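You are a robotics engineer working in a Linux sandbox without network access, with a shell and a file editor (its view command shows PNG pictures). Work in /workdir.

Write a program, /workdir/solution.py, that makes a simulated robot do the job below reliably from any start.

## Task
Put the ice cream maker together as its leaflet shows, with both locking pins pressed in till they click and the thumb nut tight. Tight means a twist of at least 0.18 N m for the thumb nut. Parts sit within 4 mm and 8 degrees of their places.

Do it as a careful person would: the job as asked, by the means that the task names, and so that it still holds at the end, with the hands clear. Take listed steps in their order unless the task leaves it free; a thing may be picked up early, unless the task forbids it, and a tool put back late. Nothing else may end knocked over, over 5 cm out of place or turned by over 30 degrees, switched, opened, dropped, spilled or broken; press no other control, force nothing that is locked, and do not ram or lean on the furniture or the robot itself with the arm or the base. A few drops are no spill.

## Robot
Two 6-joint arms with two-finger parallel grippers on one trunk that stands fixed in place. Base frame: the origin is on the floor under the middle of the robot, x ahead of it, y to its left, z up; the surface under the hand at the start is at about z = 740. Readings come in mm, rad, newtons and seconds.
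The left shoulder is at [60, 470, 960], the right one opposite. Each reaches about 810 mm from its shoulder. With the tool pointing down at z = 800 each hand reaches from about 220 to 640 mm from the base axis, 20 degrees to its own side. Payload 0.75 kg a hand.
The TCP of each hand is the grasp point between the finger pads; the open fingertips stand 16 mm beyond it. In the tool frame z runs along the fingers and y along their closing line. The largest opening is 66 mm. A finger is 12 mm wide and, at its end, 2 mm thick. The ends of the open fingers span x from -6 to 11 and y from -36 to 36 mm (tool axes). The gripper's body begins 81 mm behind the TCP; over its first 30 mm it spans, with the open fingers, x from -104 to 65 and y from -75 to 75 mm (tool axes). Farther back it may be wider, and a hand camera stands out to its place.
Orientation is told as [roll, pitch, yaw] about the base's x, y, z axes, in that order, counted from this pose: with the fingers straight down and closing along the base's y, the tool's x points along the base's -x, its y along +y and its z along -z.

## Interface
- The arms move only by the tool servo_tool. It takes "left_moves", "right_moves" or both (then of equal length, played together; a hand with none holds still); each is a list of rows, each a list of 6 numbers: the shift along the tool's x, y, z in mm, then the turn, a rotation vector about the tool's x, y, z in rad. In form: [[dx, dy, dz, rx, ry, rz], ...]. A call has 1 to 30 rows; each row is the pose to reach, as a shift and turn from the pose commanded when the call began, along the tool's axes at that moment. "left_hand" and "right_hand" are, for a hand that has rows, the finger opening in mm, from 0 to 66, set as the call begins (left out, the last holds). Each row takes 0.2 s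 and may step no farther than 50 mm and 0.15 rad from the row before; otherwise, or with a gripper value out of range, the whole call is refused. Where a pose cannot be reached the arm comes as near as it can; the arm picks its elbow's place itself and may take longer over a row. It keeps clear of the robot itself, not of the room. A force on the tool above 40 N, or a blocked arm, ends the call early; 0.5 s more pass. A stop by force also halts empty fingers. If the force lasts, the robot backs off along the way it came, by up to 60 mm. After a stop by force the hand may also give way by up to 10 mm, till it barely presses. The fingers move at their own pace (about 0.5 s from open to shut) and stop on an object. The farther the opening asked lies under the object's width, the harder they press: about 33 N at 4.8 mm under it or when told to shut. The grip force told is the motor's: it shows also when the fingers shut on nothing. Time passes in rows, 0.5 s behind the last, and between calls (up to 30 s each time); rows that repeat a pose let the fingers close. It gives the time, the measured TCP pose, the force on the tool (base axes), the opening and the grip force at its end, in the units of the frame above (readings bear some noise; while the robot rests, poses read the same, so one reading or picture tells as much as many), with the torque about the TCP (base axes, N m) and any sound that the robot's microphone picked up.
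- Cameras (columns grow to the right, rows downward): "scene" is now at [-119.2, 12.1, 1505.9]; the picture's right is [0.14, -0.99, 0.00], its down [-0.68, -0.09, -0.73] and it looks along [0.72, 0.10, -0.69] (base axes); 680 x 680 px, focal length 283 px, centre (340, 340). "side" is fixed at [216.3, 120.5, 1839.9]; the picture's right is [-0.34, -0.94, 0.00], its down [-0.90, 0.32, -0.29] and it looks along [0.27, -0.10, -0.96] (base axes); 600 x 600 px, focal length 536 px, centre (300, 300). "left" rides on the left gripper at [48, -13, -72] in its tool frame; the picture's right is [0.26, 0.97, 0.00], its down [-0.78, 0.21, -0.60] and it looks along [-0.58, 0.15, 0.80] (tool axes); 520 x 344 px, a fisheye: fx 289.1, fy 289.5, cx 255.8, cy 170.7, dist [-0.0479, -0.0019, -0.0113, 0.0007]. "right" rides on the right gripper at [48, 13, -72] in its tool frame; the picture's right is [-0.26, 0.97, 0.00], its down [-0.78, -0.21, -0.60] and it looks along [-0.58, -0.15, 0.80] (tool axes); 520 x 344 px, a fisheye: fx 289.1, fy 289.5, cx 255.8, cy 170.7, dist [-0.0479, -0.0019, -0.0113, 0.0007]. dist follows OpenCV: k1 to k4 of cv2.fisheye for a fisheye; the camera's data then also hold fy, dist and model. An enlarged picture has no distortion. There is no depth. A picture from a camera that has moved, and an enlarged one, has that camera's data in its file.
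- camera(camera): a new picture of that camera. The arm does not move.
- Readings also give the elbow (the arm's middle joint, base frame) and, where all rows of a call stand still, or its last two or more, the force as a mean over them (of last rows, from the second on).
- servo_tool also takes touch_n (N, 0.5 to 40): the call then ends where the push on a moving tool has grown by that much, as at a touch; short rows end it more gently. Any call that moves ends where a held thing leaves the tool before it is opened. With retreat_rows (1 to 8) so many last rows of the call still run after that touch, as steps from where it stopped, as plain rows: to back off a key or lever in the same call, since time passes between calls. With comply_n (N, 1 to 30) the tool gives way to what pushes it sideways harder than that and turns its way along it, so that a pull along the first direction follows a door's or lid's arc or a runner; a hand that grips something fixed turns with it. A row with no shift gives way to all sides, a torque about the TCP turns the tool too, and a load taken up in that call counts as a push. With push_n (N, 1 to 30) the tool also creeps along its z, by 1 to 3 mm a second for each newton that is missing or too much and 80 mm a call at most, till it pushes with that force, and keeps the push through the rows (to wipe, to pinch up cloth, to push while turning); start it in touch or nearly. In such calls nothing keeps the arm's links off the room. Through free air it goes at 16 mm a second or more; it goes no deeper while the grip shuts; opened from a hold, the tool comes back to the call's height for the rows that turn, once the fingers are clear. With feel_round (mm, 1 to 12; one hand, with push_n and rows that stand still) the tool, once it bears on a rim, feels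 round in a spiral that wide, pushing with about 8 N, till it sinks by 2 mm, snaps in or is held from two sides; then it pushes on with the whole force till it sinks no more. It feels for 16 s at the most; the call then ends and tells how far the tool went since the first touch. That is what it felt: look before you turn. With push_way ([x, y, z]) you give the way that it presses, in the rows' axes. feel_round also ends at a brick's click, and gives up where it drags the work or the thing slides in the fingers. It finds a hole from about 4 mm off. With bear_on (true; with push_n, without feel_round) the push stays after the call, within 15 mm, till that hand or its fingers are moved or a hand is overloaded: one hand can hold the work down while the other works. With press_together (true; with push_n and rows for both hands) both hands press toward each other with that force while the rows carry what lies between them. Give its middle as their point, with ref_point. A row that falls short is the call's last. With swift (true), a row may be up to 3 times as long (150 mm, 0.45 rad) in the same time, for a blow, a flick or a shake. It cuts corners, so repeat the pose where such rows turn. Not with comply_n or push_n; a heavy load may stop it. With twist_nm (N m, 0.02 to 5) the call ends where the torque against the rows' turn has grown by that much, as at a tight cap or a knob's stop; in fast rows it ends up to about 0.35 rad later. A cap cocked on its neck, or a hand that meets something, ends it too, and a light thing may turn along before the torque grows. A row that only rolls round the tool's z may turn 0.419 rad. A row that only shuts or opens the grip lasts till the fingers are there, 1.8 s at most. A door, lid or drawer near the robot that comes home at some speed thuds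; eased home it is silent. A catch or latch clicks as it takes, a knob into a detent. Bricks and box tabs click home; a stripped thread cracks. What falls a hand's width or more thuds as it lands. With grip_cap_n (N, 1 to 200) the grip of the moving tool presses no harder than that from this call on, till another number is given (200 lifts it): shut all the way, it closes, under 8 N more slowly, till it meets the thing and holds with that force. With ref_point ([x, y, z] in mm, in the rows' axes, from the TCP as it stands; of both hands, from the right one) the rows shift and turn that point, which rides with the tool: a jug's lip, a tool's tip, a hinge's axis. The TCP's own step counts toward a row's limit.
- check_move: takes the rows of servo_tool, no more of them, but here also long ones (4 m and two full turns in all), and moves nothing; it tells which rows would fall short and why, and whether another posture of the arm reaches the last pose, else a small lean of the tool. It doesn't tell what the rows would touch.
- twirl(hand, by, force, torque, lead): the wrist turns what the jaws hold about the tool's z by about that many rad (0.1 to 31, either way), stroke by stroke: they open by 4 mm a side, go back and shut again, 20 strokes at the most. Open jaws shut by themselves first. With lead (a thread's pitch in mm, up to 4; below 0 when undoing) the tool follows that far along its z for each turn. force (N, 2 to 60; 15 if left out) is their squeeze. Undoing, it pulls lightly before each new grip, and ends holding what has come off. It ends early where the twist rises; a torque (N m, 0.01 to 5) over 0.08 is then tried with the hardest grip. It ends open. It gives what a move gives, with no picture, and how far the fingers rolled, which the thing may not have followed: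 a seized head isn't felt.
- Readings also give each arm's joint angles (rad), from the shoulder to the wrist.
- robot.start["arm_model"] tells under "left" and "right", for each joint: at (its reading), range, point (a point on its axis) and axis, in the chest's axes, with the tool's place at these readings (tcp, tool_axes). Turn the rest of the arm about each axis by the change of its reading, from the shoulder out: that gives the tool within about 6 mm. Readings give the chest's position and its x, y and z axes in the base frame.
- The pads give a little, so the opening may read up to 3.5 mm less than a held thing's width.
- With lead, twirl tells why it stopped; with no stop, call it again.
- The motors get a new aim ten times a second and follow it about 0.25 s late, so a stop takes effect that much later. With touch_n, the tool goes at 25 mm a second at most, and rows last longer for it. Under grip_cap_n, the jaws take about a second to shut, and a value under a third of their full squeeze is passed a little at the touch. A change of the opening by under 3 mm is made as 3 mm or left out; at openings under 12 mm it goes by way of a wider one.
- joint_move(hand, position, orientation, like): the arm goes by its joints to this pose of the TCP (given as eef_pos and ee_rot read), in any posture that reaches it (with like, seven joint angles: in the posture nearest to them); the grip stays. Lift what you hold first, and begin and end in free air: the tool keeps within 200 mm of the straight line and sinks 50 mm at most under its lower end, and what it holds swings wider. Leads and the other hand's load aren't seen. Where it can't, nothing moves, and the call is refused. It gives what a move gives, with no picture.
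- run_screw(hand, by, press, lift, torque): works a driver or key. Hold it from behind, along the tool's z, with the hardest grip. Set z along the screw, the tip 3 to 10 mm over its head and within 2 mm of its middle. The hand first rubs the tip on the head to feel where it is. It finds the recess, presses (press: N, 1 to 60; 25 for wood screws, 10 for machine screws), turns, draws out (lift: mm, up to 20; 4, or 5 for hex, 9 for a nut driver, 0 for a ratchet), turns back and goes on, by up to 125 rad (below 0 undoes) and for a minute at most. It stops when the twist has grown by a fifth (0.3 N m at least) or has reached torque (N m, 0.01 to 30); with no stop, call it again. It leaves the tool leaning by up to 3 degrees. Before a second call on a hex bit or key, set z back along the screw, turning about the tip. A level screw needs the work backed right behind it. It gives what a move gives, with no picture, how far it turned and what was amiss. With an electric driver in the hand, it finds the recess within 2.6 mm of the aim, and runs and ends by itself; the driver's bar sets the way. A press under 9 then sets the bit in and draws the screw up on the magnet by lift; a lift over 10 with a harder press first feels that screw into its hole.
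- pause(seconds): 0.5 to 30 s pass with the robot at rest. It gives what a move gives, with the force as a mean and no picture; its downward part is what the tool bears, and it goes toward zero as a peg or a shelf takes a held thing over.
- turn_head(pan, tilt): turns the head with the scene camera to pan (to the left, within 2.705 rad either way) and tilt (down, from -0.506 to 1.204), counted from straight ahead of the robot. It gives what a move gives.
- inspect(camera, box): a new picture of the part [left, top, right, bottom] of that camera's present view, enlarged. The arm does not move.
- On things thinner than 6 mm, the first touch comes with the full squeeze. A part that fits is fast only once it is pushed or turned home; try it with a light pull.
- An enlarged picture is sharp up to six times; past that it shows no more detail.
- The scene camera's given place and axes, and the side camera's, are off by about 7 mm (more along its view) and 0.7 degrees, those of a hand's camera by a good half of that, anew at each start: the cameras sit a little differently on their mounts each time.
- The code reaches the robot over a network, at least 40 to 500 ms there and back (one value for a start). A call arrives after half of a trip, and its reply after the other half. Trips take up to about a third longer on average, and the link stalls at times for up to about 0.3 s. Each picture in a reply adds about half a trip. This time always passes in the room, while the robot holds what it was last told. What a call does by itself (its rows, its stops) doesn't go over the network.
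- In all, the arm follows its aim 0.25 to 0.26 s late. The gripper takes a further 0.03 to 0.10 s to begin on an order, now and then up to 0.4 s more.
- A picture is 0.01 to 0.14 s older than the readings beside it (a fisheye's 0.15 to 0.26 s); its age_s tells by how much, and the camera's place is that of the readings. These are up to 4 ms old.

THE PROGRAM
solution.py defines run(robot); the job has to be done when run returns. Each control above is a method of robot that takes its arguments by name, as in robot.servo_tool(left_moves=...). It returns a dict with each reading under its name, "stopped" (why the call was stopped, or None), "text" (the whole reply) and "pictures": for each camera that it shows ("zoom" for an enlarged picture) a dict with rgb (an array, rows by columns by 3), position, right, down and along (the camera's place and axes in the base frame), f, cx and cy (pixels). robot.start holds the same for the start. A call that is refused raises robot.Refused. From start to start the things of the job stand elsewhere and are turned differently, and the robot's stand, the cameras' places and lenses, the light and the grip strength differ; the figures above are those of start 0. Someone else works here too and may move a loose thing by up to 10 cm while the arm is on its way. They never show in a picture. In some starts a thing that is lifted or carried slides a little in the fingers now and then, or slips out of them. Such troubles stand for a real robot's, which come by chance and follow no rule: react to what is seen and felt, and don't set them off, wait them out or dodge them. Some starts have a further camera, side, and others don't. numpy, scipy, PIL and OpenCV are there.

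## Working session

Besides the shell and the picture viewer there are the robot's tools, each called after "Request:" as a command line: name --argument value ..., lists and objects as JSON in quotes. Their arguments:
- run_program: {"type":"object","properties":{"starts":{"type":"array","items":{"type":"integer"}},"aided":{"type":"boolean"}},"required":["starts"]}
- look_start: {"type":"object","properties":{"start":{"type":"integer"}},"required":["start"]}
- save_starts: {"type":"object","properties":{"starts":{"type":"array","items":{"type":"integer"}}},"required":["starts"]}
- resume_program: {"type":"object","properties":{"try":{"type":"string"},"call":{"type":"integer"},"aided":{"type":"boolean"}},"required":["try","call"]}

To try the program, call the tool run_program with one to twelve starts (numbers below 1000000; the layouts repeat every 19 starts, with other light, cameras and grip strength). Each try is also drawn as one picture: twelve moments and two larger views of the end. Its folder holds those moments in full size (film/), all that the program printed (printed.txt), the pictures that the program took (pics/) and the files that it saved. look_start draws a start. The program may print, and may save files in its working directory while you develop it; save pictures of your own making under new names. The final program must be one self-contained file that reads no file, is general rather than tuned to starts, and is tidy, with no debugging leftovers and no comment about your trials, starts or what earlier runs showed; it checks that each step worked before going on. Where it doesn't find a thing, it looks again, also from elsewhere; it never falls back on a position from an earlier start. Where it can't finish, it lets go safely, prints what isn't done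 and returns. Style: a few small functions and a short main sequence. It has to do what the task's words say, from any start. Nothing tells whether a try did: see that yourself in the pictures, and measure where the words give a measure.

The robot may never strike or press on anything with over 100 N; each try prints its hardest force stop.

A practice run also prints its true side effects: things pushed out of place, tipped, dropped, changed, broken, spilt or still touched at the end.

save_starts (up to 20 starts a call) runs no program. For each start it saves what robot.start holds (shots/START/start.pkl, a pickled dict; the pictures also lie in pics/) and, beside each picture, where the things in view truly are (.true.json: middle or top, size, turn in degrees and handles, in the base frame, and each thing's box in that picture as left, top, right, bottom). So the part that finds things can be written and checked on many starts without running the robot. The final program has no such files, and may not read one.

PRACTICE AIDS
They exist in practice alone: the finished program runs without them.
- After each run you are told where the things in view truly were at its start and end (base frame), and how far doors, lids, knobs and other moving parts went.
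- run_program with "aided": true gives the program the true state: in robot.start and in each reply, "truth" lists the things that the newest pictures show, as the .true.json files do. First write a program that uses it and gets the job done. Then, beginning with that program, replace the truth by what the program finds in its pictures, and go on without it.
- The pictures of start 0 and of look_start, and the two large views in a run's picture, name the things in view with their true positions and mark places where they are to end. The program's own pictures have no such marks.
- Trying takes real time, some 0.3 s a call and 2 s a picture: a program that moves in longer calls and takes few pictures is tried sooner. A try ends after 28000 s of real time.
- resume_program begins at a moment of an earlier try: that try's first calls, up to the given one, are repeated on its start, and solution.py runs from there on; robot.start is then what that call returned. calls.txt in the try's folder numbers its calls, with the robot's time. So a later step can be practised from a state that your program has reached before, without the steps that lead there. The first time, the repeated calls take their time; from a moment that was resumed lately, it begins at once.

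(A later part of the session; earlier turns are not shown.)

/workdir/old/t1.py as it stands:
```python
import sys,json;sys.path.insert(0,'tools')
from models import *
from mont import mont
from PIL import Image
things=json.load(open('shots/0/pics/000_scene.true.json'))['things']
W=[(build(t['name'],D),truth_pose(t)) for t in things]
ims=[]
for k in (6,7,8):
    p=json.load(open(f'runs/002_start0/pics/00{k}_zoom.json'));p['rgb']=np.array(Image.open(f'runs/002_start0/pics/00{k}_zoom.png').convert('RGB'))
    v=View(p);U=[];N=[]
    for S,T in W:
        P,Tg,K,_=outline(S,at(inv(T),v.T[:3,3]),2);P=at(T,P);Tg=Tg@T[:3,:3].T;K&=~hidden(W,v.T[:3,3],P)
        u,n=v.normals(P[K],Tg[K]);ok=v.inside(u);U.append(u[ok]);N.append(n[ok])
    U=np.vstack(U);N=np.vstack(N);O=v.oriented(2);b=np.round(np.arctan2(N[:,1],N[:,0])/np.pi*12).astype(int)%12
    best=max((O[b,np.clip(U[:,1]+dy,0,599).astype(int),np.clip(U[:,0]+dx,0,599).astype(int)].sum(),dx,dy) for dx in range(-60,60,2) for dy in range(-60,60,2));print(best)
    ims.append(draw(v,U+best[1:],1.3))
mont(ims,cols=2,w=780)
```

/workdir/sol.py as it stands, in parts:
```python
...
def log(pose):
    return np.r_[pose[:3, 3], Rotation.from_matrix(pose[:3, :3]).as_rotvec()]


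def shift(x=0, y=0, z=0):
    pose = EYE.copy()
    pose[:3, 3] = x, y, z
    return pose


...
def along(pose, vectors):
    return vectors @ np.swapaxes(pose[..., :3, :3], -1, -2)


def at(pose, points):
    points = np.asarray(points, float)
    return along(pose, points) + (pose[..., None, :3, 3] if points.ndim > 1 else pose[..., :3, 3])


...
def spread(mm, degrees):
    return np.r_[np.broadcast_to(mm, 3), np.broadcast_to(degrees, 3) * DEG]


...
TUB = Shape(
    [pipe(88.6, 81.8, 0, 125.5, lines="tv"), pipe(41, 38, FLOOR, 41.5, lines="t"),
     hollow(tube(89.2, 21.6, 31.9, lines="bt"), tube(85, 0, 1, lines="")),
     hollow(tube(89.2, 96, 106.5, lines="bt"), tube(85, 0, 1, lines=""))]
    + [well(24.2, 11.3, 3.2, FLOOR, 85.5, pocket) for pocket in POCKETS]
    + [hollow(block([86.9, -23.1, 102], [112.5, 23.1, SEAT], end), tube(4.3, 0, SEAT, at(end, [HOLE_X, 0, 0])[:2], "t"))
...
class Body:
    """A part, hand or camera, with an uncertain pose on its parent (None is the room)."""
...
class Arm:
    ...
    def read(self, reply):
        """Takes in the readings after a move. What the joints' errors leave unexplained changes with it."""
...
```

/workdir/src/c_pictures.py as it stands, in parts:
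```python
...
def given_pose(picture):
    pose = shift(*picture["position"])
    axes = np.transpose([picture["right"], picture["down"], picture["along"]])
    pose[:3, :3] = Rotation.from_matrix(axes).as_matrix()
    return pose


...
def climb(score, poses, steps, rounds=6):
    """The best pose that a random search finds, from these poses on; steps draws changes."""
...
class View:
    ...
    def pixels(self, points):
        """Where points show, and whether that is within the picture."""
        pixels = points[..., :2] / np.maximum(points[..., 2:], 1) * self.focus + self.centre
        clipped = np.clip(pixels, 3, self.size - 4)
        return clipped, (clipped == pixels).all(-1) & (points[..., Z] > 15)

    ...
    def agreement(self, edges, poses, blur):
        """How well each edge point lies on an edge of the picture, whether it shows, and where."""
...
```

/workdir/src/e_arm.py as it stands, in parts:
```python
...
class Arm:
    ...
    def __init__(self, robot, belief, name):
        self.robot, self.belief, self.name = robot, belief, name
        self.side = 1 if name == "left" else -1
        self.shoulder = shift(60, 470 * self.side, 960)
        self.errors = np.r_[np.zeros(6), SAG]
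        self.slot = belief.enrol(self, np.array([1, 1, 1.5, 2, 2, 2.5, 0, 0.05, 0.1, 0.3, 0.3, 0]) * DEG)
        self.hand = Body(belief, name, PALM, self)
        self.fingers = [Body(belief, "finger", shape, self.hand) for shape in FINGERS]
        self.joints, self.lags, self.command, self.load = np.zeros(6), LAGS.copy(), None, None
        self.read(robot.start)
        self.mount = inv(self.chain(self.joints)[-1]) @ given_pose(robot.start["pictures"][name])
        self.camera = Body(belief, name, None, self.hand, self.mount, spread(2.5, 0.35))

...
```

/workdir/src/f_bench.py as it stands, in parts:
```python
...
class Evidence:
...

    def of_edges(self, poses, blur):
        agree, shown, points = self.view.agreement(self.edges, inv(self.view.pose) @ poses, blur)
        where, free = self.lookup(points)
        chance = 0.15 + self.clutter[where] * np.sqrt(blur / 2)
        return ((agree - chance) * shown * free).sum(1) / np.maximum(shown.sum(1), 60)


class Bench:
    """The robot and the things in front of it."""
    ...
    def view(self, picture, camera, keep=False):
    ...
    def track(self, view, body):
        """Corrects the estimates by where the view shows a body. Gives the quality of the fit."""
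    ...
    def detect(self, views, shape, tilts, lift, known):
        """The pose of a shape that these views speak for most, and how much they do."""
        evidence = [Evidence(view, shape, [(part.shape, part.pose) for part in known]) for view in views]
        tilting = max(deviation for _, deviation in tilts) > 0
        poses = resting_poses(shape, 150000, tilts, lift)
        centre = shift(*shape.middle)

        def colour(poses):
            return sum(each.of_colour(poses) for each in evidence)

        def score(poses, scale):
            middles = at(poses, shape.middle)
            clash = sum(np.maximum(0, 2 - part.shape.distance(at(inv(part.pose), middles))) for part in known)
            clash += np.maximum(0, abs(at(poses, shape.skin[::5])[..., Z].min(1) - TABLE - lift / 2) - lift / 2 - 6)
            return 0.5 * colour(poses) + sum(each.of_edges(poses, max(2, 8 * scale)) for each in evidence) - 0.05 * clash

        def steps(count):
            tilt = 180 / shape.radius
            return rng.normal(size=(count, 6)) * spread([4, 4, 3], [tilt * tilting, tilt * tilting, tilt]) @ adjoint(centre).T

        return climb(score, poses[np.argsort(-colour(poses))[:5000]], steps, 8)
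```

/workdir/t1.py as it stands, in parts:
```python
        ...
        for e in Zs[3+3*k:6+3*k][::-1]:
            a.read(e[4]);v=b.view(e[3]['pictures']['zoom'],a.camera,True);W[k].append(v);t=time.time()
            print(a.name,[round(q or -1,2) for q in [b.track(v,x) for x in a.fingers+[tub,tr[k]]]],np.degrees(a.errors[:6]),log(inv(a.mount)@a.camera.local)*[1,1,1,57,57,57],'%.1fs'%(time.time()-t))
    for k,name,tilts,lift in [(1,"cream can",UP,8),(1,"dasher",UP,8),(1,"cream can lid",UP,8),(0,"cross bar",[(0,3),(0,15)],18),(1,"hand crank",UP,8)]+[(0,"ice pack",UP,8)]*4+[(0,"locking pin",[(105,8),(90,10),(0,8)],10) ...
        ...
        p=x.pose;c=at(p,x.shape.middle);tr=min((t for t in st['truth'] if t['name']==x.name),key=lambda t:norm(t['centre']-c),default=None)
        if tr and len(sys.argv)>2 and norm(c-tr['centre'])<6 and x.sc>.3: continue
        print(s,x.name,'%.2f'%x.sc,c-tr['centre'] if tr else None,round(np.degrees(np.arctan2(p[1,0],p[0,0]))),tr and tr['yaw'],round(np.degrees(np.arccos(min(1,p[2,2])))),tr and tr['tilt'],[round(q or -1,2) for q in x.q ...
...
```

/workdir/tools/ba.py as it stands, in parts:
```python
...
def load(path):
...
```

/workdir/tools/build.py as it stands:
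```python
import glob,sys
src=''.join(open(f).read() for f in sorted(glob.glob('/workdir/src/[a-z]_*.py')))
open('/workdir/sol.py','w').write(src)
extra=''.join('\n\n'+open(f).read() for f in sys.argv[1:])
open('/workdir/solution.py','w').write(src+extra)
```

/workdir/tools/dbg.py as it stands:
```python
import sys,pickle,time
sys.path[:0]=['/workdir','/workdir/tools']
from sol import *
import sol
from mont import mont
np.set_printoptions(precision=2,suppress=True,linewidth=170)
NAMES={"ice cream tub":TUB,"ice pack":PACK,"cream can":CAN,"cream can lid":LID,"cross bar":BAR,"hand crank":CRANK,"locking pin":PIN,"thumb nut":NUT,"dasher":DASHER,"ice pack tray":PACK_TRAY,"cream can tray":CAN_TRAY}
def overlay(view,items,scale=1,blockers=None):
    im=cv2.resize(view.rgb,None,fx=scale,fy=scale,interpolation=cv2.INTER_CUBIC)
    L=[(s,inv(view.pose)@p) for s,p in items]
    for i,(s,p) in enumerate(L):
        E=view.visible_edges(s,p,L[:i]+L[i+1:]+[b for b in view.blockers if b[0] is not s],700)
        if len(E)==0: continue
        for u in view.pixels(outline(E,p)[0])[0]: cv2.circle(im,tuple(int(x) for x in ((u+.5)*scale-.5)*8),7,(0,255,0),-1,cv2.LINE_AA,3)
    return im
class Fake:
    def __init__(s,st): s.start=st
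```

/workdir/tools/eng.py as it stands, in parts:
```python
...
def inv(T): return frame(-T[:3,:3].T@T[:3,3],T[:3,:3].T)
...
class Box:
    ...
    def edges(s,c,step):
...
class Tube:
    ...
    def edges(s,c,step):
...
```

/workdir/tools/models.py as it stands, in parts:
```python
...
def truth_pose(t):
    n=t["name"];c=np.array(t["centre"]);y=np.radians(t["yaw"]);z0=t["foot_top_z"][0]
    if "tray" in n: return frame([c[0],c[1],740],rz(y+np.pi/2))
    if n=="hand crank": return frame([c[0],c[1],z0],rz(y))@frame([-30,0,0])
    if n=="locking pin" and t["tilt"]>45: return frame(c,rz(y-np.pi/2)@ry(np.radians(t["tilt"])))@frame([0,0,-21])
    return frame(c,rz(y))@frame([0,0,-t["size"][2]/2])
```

```bash
cd /workdir && python3 - <<'E'
p='src/f_bench.py';s=open(p).read()
s=s.replace('''    def of_edges(self, poses, blur):
        agree, shown, points = self.view.agreement(self.edges, inv(self.view.pose) @ poses, blur)''','''    def of_edges(self, poses, blur, count=150):
        agree, shown, points = self.view.agreement(self.edges[:count], inv(self.view.pose) @ poses, blur)''')
s=s.replace("np.maximum(shown.sum(1), 60)","np.maximum(shown.sum(1), 0.4 * count)")
s=s.replace('''        return climb(score, poses[np.argsort(-colour(poses))[:5000]], steps, 8)''','''        poses = poses[np.any([view.pixels(at(inv(view.pose) @ poses, shape.middle))[1] for view in views], 0)]
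        hints = colour(poses) if shape.colour else evidence[0].of_edges(poses, 10, 30)
        return climb(score, poses[np.argsort(-hints)[:4000]], steps, 8)''')
open(p,'w').write(s)
p='t1.py';s=open(p).read()
s=s.replace("round(q or -1,2)","float(round(q or -1,2))")
s=s.replace("            print(a.name,[float","            if e is Zs[3+3*k] or len(sys.argv)==2: print(s,a.name,[float").replace("v=b.view(e[3]['pictures']['zoom'],a.camera,True);W[k].append(v);t=time.time()","v=b.view(e[3]['pictures']['zoom'],a.camera,True);W[k].append(v);t=time.time();Q=[b.track(v,x) for x in a.fingers+[tub,tr[k]]]").replace("for q in [b.track(v,x) for x in a.fingers+[tub,tr[k]]]]","for q in Q]")
s=s.replace("<6 and x.sc>.3","<7 and x.sc>.3")
open(p,'w').write(s)
E
python3 tools/build.py && export OMP_NUM_THREADS=1 && (python3 t1.py 20 22 23 27 28 29 > /tmp/o1 & python3 t1.py 30 32 33 34 35 36 > /tmp/o2; wait; cat /tmp/o1 /tmp/o2)
```

```text
20 left [0.83, 0.8, 0.92, 0.68] [ 0.81 -0.8  -0.23 -3.09  0.98 -0.74] [ 0.43  2.09  4.61 -0.46 -0.4   0.06] 0.2s
20 right [0.95, 0.97, -1.0, 0.91] [ 1.05 -0.74 -0.12 -0.23 -2.6   1.91] [ 0.26  1.96  7.08 -0.5   0.17 -0.02] 0.2s
20 ice pack 0.62 [-11.04   2.36   7.88] 6 -177.0 0 0 [1.0, -1.0, -1.0, -1.0] 3.9s
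20 locking pin 1.18 [-7.01  7.14  6.18] 96 49.0 77 77 [-1.0, -1.0, 0.93, 0.83] 3.3s
20 locking pin 1.05 [-15.58  99.83   8.36] -146 49.0 90 77 [0.66, -1.0, -1.0, 0.5] 3.3s
22 left [0.99, 0.87, -1.0, 0.73] [ 0.22 -0.44 -0.66 -1.03 -1.07 -1.67] [-0.5  -2.79  1.11 -0.61  0.32  0.44] 0.2s
22 right [0.98, 0.97, -1.0, 0.95] [-0.01 -0.14 -0.75 -2.75  3.66  3.19] [-0.51 -4.48  1.56  0.17  0.12 -0.26] 0.2s
22 ice cream tub 0.56 [-7.67 -8.27 -0.26] 11 11.0 0 0 [0.77] 0.7s
22 ice pack tray 0.28 [-2.5  -7.01  0.47] -1 -90.0 0 0 [0.66] 1.3s
22 cream can tray 0.41 [-9.23 -7.07 -0.41] -4 -93.0 0 0 [0.92] 1.1s
22 cream can 1.79 [-9.2  -8.22  1.17] 99 2.0 0 0 [0.96, -1.0, 0.88, 0.93] 2.7s
22 dasher 0.54 [-279.4  -337.43   10.05] 79 -128.0 0 0 [-1.0, -1.0, -1.0, 0.28] 2.5s
22 cream can lid 2.51 [-8.98 -7.55  0.52] -126 -93.0 0 0 [0.78, -1.0, 0.89, 0.91] 2.2s
22 hand crank 1.94 [-10.5   -7.51  -0.23] 69 70.0 0 0 [0.97, -1.0, 0.85, 0.78] 2.7s
22 ice pack 2.27 [-2.54 -6.71  0.36] 74 -105.0 0 0 [1.0, -1.0, 1.0, 0.97] 3.8s
22 ice pack 2.27 [-1.18 -7.23 -0.23] 98 99.0 0 0 [0.98, -1.0, 1.0, 1.0] 3.7s
22 ice pack 1.74 [-3.94 -8.83  0.48] 0 0.0 0 0 [0.98, 1.0, 0.97, 0.84] 3.5s
22 ice pack 1.41 [-3.03 -8.43  0.34] 0 0.0 0 0 [1.0, -1.0, 0.96, 0.93] 3.3s
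22 locking pin 1.38 [-2.86 -7.78  0.12] 54 -123.0 87 90 [-1.0, -1.0, 0.81, 0.96] 2.9s
22 locking pin 1.37 [-1.71 -9.24  1.56] -159 -14.0 100 100 [1.0, -1.0, 0.73, -1.0] 2.9s
22 thumb nut 1.37 [-2.99 -7.04 -0.92] 93 91.0 4 0 [0.97, -1.0, -1.0, 0.97] 2.6s
23 left [0.93, 0.88, -1.0, 0.8] [-0.19 -0.4  -0.78  0.87  3.21  2.87] [ 1.39 -0.8   0.97 -0.34  0.08  0.42] 0.2s
23 right [0.97, 0.98, -1.0, 0.93] [ 2.12 -0.5  -0.3  -2.98 -0.09 -2.74] [-0.04 -0.86  4.2  -0.6   0.1  -0.12] 0.2s
23 ice cream tub 0.59 [-10.14   3.44  -0.29] 6 -174.0 0 0 [0.76] 0.7s
23 ice pack tray 0.38 [-11.62   3.67   0.42] 0 -90.0 0 0 [0.78] 1.1s
23 cream can tray 0.45 [-7.45  2.43 -0.33] 7 -84.0 0 0 [0.81] 1.2s
23 cream can 1.58 [-8.43  3.28  0.94] -146 32.0 0 0 [0.95, -1.0, 0.87, 0.82] 3.0s
23 dasher 0.52 [ 48.49 298.21   3.84] 1 -104.0 0 0 [0.27, 0.4, 0.31, -1.0] 2.7s
23 cream can lid 2.26 [-9.07  1.74  1.19] -176 -84.0 0 0 [0.78, -1.0, 0.86, 0.93] 2.6s
23 cross bar 2.42 [-12.13   2.63   0.37] 90 -90.0 0 0 [0.97, -1.0, 0.98, 0.86] 2.7s
23 hand crank 1.87 [-7.63  1.81  0.22] 160 159.0 0 0 [0.91, -1.0, 0.97, 0.86] 2.6s
23 ice pack 2.52 [-11.51   2.87   0.52] -154 25.0 0 0 [0.88, -1.0, 1.0, 0.93] 3.3s
23 ice pack 2.31 [-12.68   3.42   0.7 ] -165 -167.0 0 0 [0.97, -1.0, 0.96, 0.92] 3.3s
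23 ice pack 1.92 [-11.99   4.9    0.71] 34 -146.0 0 0 [0.97, -1.0, 1.0, -1.0] 3.5s
23 ice pack 1.70 [-11.27   3.66   0.58] 1 0.0 0 0 [1.0, 1.0, 0.93, 0.98] 3.5s
23 locking pin 1.52 [-12.38   3.14   0.2 ] 39 38.0 90 90 [0.81, -1.0, 0.78, 0.9] 2.8s
23 locking pin 0.83 [125.68 145.32  -4.64] -100 -97.0 112 14 [0.68, -1.0, -1.0, 0.61] 2.9s
23 thumb nut 0.53 [ 110.31 -381.38    1.5 ] 32 -68.0 47 40 [-1.0, -1.0, -1.0, -1.0] 2.5s
27 left [0.97, 0.88, -1.0, 0.86] [ 0.84 -0.68 -0.47 -1.92  0.36  3.19] [-1.2  -2.99  6.89 -0.22 -0.31  0.13] 0.2s
27 right [0.98, 0.98, -1.0, 0.97] [-0.42 -0.2  -1.09  0.89  1.6   0.78] [ 0.72 -3.53  2.17 -0.21  0.25 -0.33] 0.1s
27 dasher 0.54 [ 61.39 134.85   5.56] -12 15.0 0 0 [0.24, -1.0, 0.23, -1.0] 2.7s
27 locking pin 1.07 [ 20.82 143.7    7.88] 87 135.0 132 77 [0.58, -1.0, 0.34, 0.5] 3.5s
28 left [0.99, 0.94, -1.0, 0.79] [ 0.58 -0.65 -0.55 -2.39  0.27  2.79] [-1.88  0.42 -4.88  0.13 -0.07 -0.02] 0.2s
28 right [1.0, 0.99, -1.0, 0.72] [-1.12 -0.15 -1.31  2.54  2.64  5.44] [-5.23 -2.82  6.27 -0.08  0.24 -0.48] 0.2s
28 ice pack tray 0.20 [-4.1   0.56  0.52] 0 -90.0 0 0 [0.6] 1.1s
29 left [0.99, 0.8, 0.89, 0.7] [ 0.21 -0.82 -0.11 -1.91 -2.69 -1.25] [-1.38  1.73  1.12 -0.23 -0.08  0.12] 0.2s
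29 right [0.98, 0.99, -1.0, 0.83] [ 0.65 -0.17 -0.92 -1.9  -0.71  2.46] [ 0.05 -5.41  5.57 -0.66 -0.06 -0.42] 0.2s
30 left [0.97, 0.9, 0.7, 0.71] [-0.43 -0.38 -0.9   1.45  0.29 -0.42] [-1.   -5.21 -2.37 -0.   -0.49 -0.13] 0.2s
30 right [0.97, 0.97, 0.91, 0.97] [-0.49 -0.79  0.34  1.63  1.89 -1.56] [ 0.06 -0.55 -0.44 -0.53  0.    0.28] 0.2s
30 ice cream tub 0.48 [-8.07 -2.34 -0.29] 86 -93.0 0 0 [0.78] 0.8s
30 cream can tray 0.51 [-9.5  -1.65 -0.36] 2 -87.0 0 0 [0.84] 1.2s
30 cream can 1.82 [-10.03  -1.75   1.27] -76 -87.0 0 0 [0.73, -1.0, 0.8, 0.9] 3.1s
30 dasher 0.49 [ 72.9  182.36  13.6 ] -6 39.0 0 0 [0.26, 0.48, 0.39, -1.0] 2.8s
30 cream can lid 2.44 [-9.51 -1.48  0.49] -86 -87.0 0 0 [0.76, -1.0, 0.86, 0.91] 2.5s
30 hand crank 2.00 [-10.64  -1.59   0.71] 55 55.0 0 0 [0.96, -1.0, 0.91, 0.82] 2.6s
30 locking pin 0.94 [72.12 82.64  0.92] -33 8.0 135 104 [0.68, -1.0, 0.38, -1.0] 3.2s
30 locking pin 0.96 [46.9  82.83 -0.29] 46 8.0 105 104 [0.61, -1.0, 0.39, 0.43] 3.2s
32 left [-1.0, -1.0, -1.0, -1.0] [-0.46 -0.51 -1.22 -0.92 -0.23 -1.97] [ 2.34  3.82 -8.31 -0.28  0.12  0.15] 0.0s
32 right [0.99, 0.98, -1.0, 0.93] [-0.71 -0.97 -0.1   2.24 -1.    3.6 ] [-1.94  1.29  1.26 -0.85 -0.11 -0.09] 0.1s
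32 dasher 0.66 [ 84.09 220.4    7.27] -174 -65.0 0 0 [0.5, 0.33, 0.34, -1.0] 2.5s
32 ice pack 0.71 [ 5.89  1.83 -4.66] 105 -76.0 0 0 [1.0, -1.0, -1.0, -1.0] 3.4s
32 locking pin 0.53 [  72.32 -402.07   15.  ] -109 138.0 124 76 [-1.0, -1.0, -1.0, -1.0] 2.9s
32 locking pin 0.52 [50.34 95.01 17.9 ] 82 138.0 114 76 [0.79, -1.0, -1.0, -1.0] 2.9s
33 left [0.99, 0.9, -1.0, 0.7] [-0.43  0.04 -1.41  0.79 -3.02  1.37] [-2.59 -2.79  3.94 -0.16 -0.56  0.16] 0.2s
33 right [0.98, 0.98, 0.59, 0.95] [-0.17 -0.49 -0.65  0.97 -3.27 -0.47] [-2.05  1.54 -4.3  -0.    0.11 -0.43] 0.2s
33 ice cream tub 0.53 [ 8.65 -0.47 -0.35] 99 -81.0 0 0 [0.76] 0.7s
33 ice pack tray 0.31 [10.62  0.82  0.48] 0 -90.0 0 0 [0.69] 1.1s
33 cream can tray 0.52 [ 8.68  0.49 -0.24] -3 -93.0 0 0 [0.8] 1.0s
33 cream can 2.05 [8.42 0.17 0.99] 166 -93.0 0 0 [0.85, -1.0, 0.86, 0.88] 2.9s
33 dasher 0.89 [ 8.16 -0.15  0.14] -170 -80.0 0 0 [0.65, -1.0, 0.76, 0.64] 2.7s
33 cream can lid 2.21 [ 8.25 -0.14  0.73] -113 84.0 0 0 [0.73, -1.0, 0.89, 0.89] 2.6s
33 cross bar 1.92 [8.3  0.01 2.56] 90 -90.0 1 0 [0.96, -1.0, 0.78, 0.39] 2.9s
33 hand crank 1.90 [7.8  0.64 0.26] 171 171.0 0 0 [0.94, -1.0, 0.89, 0.74] 2.5s
33 ice pack 1.68 [ 9.47 -0.21  1.52] 90 -89.0 0 0 [0.74, -1.0, 0.95, 0.97] 3.3s
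33 ice pack 1.63 [9.34 0.2  1.81] -176 -177.0 0 0 [0.97, -1.0, 1.0, 0.77] 3.3s
33 ice pack 1.50 [ 8.72 -0.18  1.39] 0 0.0 0 0 [1.0, -1.0, 0.94, 0.8] 3.6s
33 ice pack 1.40 [ 8.94 -0.21  1.29] 1 0.0 0 0 [0.98, -1.0, 1.0, 0.97] 3.5s
33 locking pin 1.16 [117.09  44.35  11.43] 38 -84.0 67 77 [0.48, -1.0, -1.0, -1.0] 2.9s
33 locking pin 1.51 [ 8.79 -0.03  2.39] 152 -144.0 88 90 [0.91, -1.0, 0.9, -1.0] 2.8s
33 thumb nut 0.69 [11.16 -0.63 -0.35] -160 148.0 30 25 [0.87, -1.0, -1.0, -1.0] 2.5s
34 left [0.99, 0.95, 0.56, 0.51] [-0.04 -0.75 -0.45  0.38  0.44  0.91] [-1.2  -3.44 -2.25  0.11 -0.59 -0.23] 0.2s
34 right [0.97, 0.99, 0.69, 0.76] [ 0.09 -0.69 -0.41  2.46 -2.37  4.56] [ 0.46 -0.97 -1.05 -0.41  0.11 -0.24] 0.2s
34 ice pack tray 0.39 None 0 None 0 None [0.73] 1.1s
34 cream can tray 0.34 [-3.05  6.85 -0.27] 91 -90.0 0 0 [0.68] 1.0s
34 cream can 1.40 [0.98 7.46 0.29] 87 -90.0 0 0 [-1.0, -1.0, 0.84, 0.85] 2.7s
34 dasher 1.26 [1.8  6.99 0.47] -89 -90.0 0 0 [0.83, -1.0, 0.86, 0.81] 2.6s
34 ice pack 1.83 [-4.16  9.02  0.78] 168 167.0 0 0 [1.0, -1.0, 1.0, -1.0] 3.4s
34 ice pack 1.44 [-2.41  7.05  1.07] -179 0.0 0 0 [1.0, -1.0, 1.0, 0.2] 3.4s
34 ice pack 1.04 [-3.75  7.95  1.04] 65 66.0 0 0 [0.77, -1.0, 1.0, -1.0] 3.6s
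34 ice pack 0.72 [-2.82  7.1   1.13] 180 0.0 0 0 [0.98, -1.0, 0.95, -1.0] 3.9s
34 locking pin 1.64 [-3.55  6.63  0.55] 138 136.0 89 90 [0.86, -1.0, 0.96, 0.41] 3.2s
34 locking pin 1.20 [126.9   65.09  -5.37] 122 -94.0 130 90 [0.63, -1.0, -1.0, 0.45] 3.2s
34 thumb nut 0.70 [-0.29  6.63 -3.73] -133 23.0 24 25 [0.91, -1.0, -1.0, 0.55] 2.9s
35 left [0.96, 0.77, -1.0, 0.76] [ 0.7  -0.21 -1.14 -1.38  0.79 -1.3 ] [ 1.65 -2.17  2.22 -0.25 -0.42  0.01] 0.2s
35 right [0.96, 0.98, 0.93, 0.75] [-1.44 -0.76 -0.52  4.86 -1.18 -2.53] [-0.46  0.31  0.32 -0.36  0.67 -0.31] 0.2s
35 ice pack tray 0.38 None 0 None 0 None [0.73] 1.1s
35 dasher 0.38 [110.86 584.94  -0.96] 51 -90.0 0 0 [-1.0, 0.39, -1.0, -1.0] 2.7s
36 left [0.99, 0.91, -1.0, 0.72] [-0.72 -0.32 -1.03  1.44 -2.7  -1.  ] [ 7.84  0.45 -1.48 -0.27 -0.17  0.26] 0.2s
36 right [0.99, 0.98, -1.0, 0.9] [-0.16 -0.17 -1.14 -1.49  0.44  1.33] [ 0.61  0.8  -0.81 -0.09  0.29  0.4 ] 0.1s
36 ice pack tray 0.38 [ 6.93 -3.66  0.66] -1 -90.0 0 0 [0.67] 1.1s
36 cream can 0.38 [-301.38  114.6    11.36] -11 138.0 0 0 [0.39, -1.0, -1.0, 0.13] 2.9s
36 cross bar 2.22 [ 6.63 -3.44  0.38] -91 -90.0 0 0 [0.97, 0.97, 0.77, 0.74] 2.9s
36 ice pack 2.24 [ 7.28 -5.12  0.71] 51 52.0 0 0 [0.82, -1.0, 1.0, 1.0] 3.0s
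36 ice pack 2.27 [ 7.96 -4.54  0.37] -105 -105.0 0 0 [0.99, -1.0, 0.98, 0.84] 3.0s
36 ice pack 1.73 [ 5.64 -5.07  0.58] 0 0.0 0 0 [1.0, -1.0, 1.0, 0.95] 3.6s
36 ice pack 1.43 [ 6.48 -4.79  0.37] 0 0.0 0 0 [1.0, -1.0, 1.0, 1.0] 3.8s
36 locking pin 1.89 [ 6.06 -4.73  0.9 ] 146 150.0 89 90 [0.89, -1.0, 0.7, 0.72] 3.1s
36 locking pin 1.12 [242.06 121.98  12.5 ] 176 150.0 16 90 [0.41, -1.0, 0.68, 0.33] 3.3s
36 thumb nut 2.35 [ 5.8  -4.32 -0.08] 0 180.0 5 0 [0.95, 0.94, 0.82, 0.94] 3.1s/workdir/sol.py:286: RuntimeWarning: divide by zero encountered in divide
  "brass": ramp((g - b) / (r - b + 3), 0.5, 0.68) * ramp(b / r, 0.62, 0.45) * ramp(g / r, 1.15, 1.05)}
```

```bash
cd /workdir && sed -i 's/spread(2.5, 0.35)/spread(3.5, 0.35)/' src/e_arm.py && python3 tools/build.py && cat > t2.py <<'E'
import sys; sys.path.insert(0,'tools')
from dbg import *
import models
for s in (0,19):
    st,L=pickle.load(open(f'runs/004_start{s}/log.pkl','rb'))
    Zs=[e for e in L if e[0]=='zoom'];b=Bench(Fake(st))
    for t in st['truth']:
        if t['name'] in NAMES and t['name']!='locking pin':
            p=models.truth_pose(t);big='tray' in t['name'] or 'tub' in t['name']
            x=Body(b.belief,t['name'],NAMES[t['name']],None,shift(4,-4)@p,spread([12,12,.3] if big else [12,12,1],[.1,.1,2] if t['tilt']==0 else 5));x.p0=p;b.parts.append(x)
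    b.parts.sort(key=lambda x:-x.shape.radius*(1+(x.shape is TUB)))
    last=None
    for i,e in enumerate(Zs):
        if e[1]=='scene': cam=b.scene;fs=[]
        else:
            a=b.arms[e[1]=='right'];cam=a.camera;fs=a.fingers
            if e[4] is not last: a.read(e[4]);last=e[4]
        v=b.view(e[3]['pictures']['zoom'],cam);h0=cam.pose
        Q=[b.track(v,x) for x in fs+b.parts];Q=[q for q in Q if q is not None]
        if i%8==0 or i==len(Zs)-1: print(s,i,e[1],e[2],len(Q),'%.2f %.2f'%(min(Q or [0]),np.mean(Q or [0])),'innov',log(inv(h0)@cam.pose)*[1,1,1,57,57,57],'tub',(b.parts[0].pose-b.parts[0].p0)[:3,3])
    for a in b.arms: print(a.name,np.degrees(a.errors),log(inv(a.mount)@a.camera.local)*[1,1,1,57,57,57])
    print([(x.name,(x.pose-x.p0)[:3,3].round(1).tolist()) for x in b.parts])
E
python3 t2.py
python3 - <<'E'
import sys; sys.path.insert(0,'/workdir/tools')
from dbg import *
st=pickle.load(open('/workdir/shots/0/start.pkl','rb'));P=st['pictures']['scene'];T=given_pose(P)
for u in [(205,450),(400,476),(560,494),(30,640),(0,660)]:
    d=along(T,np.array([(u[0]-340)/P['f'],(u[1]-340)/P['f'],1]));print(u,T[:3,3]+d*(833-T[2,3])/d[2])
E
```

```text
(205, 450) [153.89 384.14 833.  ]
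(400, 476) [156.5 -89.2 833. ]
(560, 494) [ 165.59 -437.03  833.  ]
(30, 640) [-186.97  513.35  833.  ]
(0, 660) [-212.47  540.16  833.  ]Traceback (most recent call last):
  File "/workdir/t2.py", line 7, in <module>
    for t in st['truth']:
             ~~^^^^^^^^^
KeyError: 'truth'
```

```bash
cd /workdir && ls shots/0 shots/0/pics && python3 - <<'E'
s=open('t2.py').read()
s=s.replace("for t in st['truth']:","import json;TR=json.load(open('shots/0/pics/000_side.true.json'));TR=TR['things'] if isinstance(TR,dict) else TR\n    for t in TR:")
open('t2.py','w').write(s)
E
python3 t2.py
```

```text
shots/0:
pics
start.pkl

shots/0/pics:
000_left.json
000_left.png
000_left.true.json
000_right.json
000_right.png
000_right.true.json
000_scene.json
000_scene.png
000_scene.true.json
000_side.json
000_side.png
000_side.true.json
0 0 scene scene 8 0.70 0.92 innov [ 1.33  5.25  8.12 -0.   -0.46  0.8 ] tub [ 2.21 -3.5  -0.02]
0 8 left tub 7 0.66 0.86 innov [ 0.12 -0.32 -0.12 -0.04 -0.03 -0.02] tub [ 3.24 -3.97 -0.58]
0 16 left tub 8 0.59 0.81 innov [ 0.01  0.03  0.03  0.02  0.   -0.03] tub [ 3.86 -1.65 -0.83]
0 24 left bar 6 0.73 0.88 innov [-0.04  0.29 -0.01  0.07  0.02  0.01] tub [ 3.86 -1.04 -0.97]
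0 32 left pins 5 0.47 0.88 innov [ 0.47  0.55  0.5   0.03 -0.1   0.03] tub [ 3.6  -0.53 -0.82]
0 40 left pins 6 0.52 0.87 innov [ 0.07 -0.47 -0.17 -0.02 -0.02  0.04] tub [ 2.84 -1.08 -0.86]
0 48 left nut 2 0.72 0.79 innov [ 0.13  0.37 -0.24  0.02 -0.09 -0.06] tub [ 2.62 -1.62 -0.74]
0 56 left packs 9 0.75 0.92 innov [ 0.31  0.16 -0.1   0.03 -0.07  0.01] tub [ 1.61 -2.38 -0.69]
0 64 right tub 8 0.67 0.88 innov [ 0.04 -0.06 -0.04 -0.   -0.02  0.03] tub [ 2.56 -1.2  -0.7 ]
0 72 right lid 2 0.69 0.71 innov [-0.06 -0.18 -0.54 -0.09  0.07  0.  ] tub [ 2.96 -0.65 -0.66]
0 80 right crank 5 0.70 0.83 innov [-0.11 -0.1   0.19  0.04  0.02  0.03] tub [ 3.45 -0.04 -0.7 ]
0 88 right dasher 7 0.75 0.86 innov [-0.05  0.02 -0.08 -0.    0.02  0.  ] tub [ 3.45 -0.01 -0.68]
0 96 right can 7 0.52 0.84 innov [-0.12  0.02  0.31  0.01  0.03 -0.03] tub [ 3.37 -0.04 -0.69]
0 102 right can 6 0.62 0.85 innov [ 0.37  0.39 -0.3   0.07 -0.04  0.02] tub [ 3.41  0.01 -0.72]
left [ 0.46 -0.01 -0.74 -0.98 -0.96 -0.91  0.   -0.02  0.25 -0.06 -0.23  0.  ] [ 2.41 -2.47 -5.04 -0.3  -0.25  0.23]
right [-0.6  -0.26 -1.07  1.73 -1.27  2.31  0.    0.03  0.33 -0.09  0.3   0.  ] [-2.78 -1.92 -3.89 -0.02  0.52  0.01]
[('ice cream tub', [3.4, 0.0, -0.7]), ('ice pack tray', [2.8, -1.2, 0.2]), ('cream can tray', [3.3, 0.8, 0.3]), ('cross bar', [4.3, -0.4, -0.2]), ('dasher', [3.9, 0.9, 0.6]), ('cream can', [3.2, 0.0, 0.7]), ('ice pack', [3.7, 0.1, -0.2]), ('ice pack', [4.1, 0.1, -0.0]), ('ice pack', [3.5, 0.3, 0.3]), ('ice pack', [3.2, 0.2, 0.3]), ('cream can lid', [3.5, 0.6, 0.6]), ('hand crank', [4.2, -0.9, 0.2]), ('thumb nut', [3.3, -0.6, -0.3])]
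19 0 scene scene 8 0.72 0.89 innov [ 8.13 -0.39  8.27  0.43  0.57 -0.19] tub [-0.77 -1.21  0.08]
19 8 left tub 7 0.79 0.86 innov [-0.02 -0.22 -0.07 -0.03 -0.03 -0.01] tub [ 3.24 -3.19 -0.52]
19 16 left tub 8 0.61 0.88 innov [-0.08  0.16  0.02  0.04  0.01 -0.04] tub [ 2.55 -1.08 -0.61]
19 24 left bar 6 0.82 0.92 innov [-0.31 -0.05 -0.27  0.11  0.    0.1 ] tub [ 0.55 -2.26 -0.75]
19 32 left pins 4 0.21 0.73 innov [-0.19  0.13 -0.1   0.03  0.03  0.01] tub [ 0.87 -2.25 -0.83]
19 40 left pins 5 0.12 0.72 innov [ 0.02  0.19  0.12  0.03  0.   -0.01] tub [ 1.23 -2.37 -0.83]
19 48 left nut 2 0.75 0.82 innov [ 0.16  0.02 -0.12 -0.03 -0.03 -0.01] tub [ 0.21 -3.45 -0.86]
19 56 left packs 9 0.18 0.87 innov [-0.06  0.28  0.08  0.06  0.01 -0.01] tub [ 0.07 -3.29 -0.87]
19 64 right tub 8 0.22 0.81 innov [-0.   -0.02 -0.06  0.   -0.01  0.03] tub [ 2.45 -0.59 -0.86]
19 72 right lid 2 0.61 0.74 innov [-0.01  0.05 -0.17 -0.03  0.01  0.03] tub [ 2.5  -0.33 -0.8 ]
19 80 right crank 4 0.74 0.82 innov [ 0.19  0.28 -0.16  0.05 -0.03 -0.04] tub [ 3.05  0.4  -0.83]
19 88 right dasher 7 0.69 0.86 innov [ 0.01  0.   -0.04 -0.   -0.02  0.02] tub [ 2.97  0.43 -0.8 ]
19 96 right can 6 0.57 0.87 innov [-0.18  0.02  0.18  0.02  0.03  0.03] tub [ 2.94  0.46 -0.81]
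19 102 right can 7 0.69 0.86 innov [ 0.23 -0.1   0.15 -0.   -0.04 -0.02] tub [ 2.99  0.55 -0.82]
left [ 0.44 -0.34 -0.32 -1.   -1.1  -0.94  0.   -0.    0.22  0.15 -0.1   0.  ] [-3.2  -2.21  1.2  -0.06  0.03 -0.36]
right [-0.59 -0.33 -1.05  1.73 -1.31  2.27  0.    0.03  0.34 -0.06  0.3   0.  ] [-2.58 -0.16  0.15 -0.27 -0.01 -0.04]
[('ice cream tub', [3.0, 0.5, -0.8]), ('ice pack tray', [2.9, 1.0, 0.0]), ('cream can tray', [3.2, 0.9, 0.2]), ('cross bar', [3.8, 1.3, -0.3]), ('dasher', [3.4, 1.2, 0.5]), ('cream can', [2.9, 0.2, 0.6]), ('ice pack', [16.3, -8.7, 4.3]), ('ice pack', [3.7, 1.3, 0.8]), ('ice pack', [3.3, 1.3, 0.4]), ('ice pack', [3.1, 1.2, 0.3]), ('cream can lid', [3.0, 0.9, 0.7]), ('hand crank', [3.7, -0.5, 0.2]), ('thumb nut', [3.0, 0.6, -0.4])]
```

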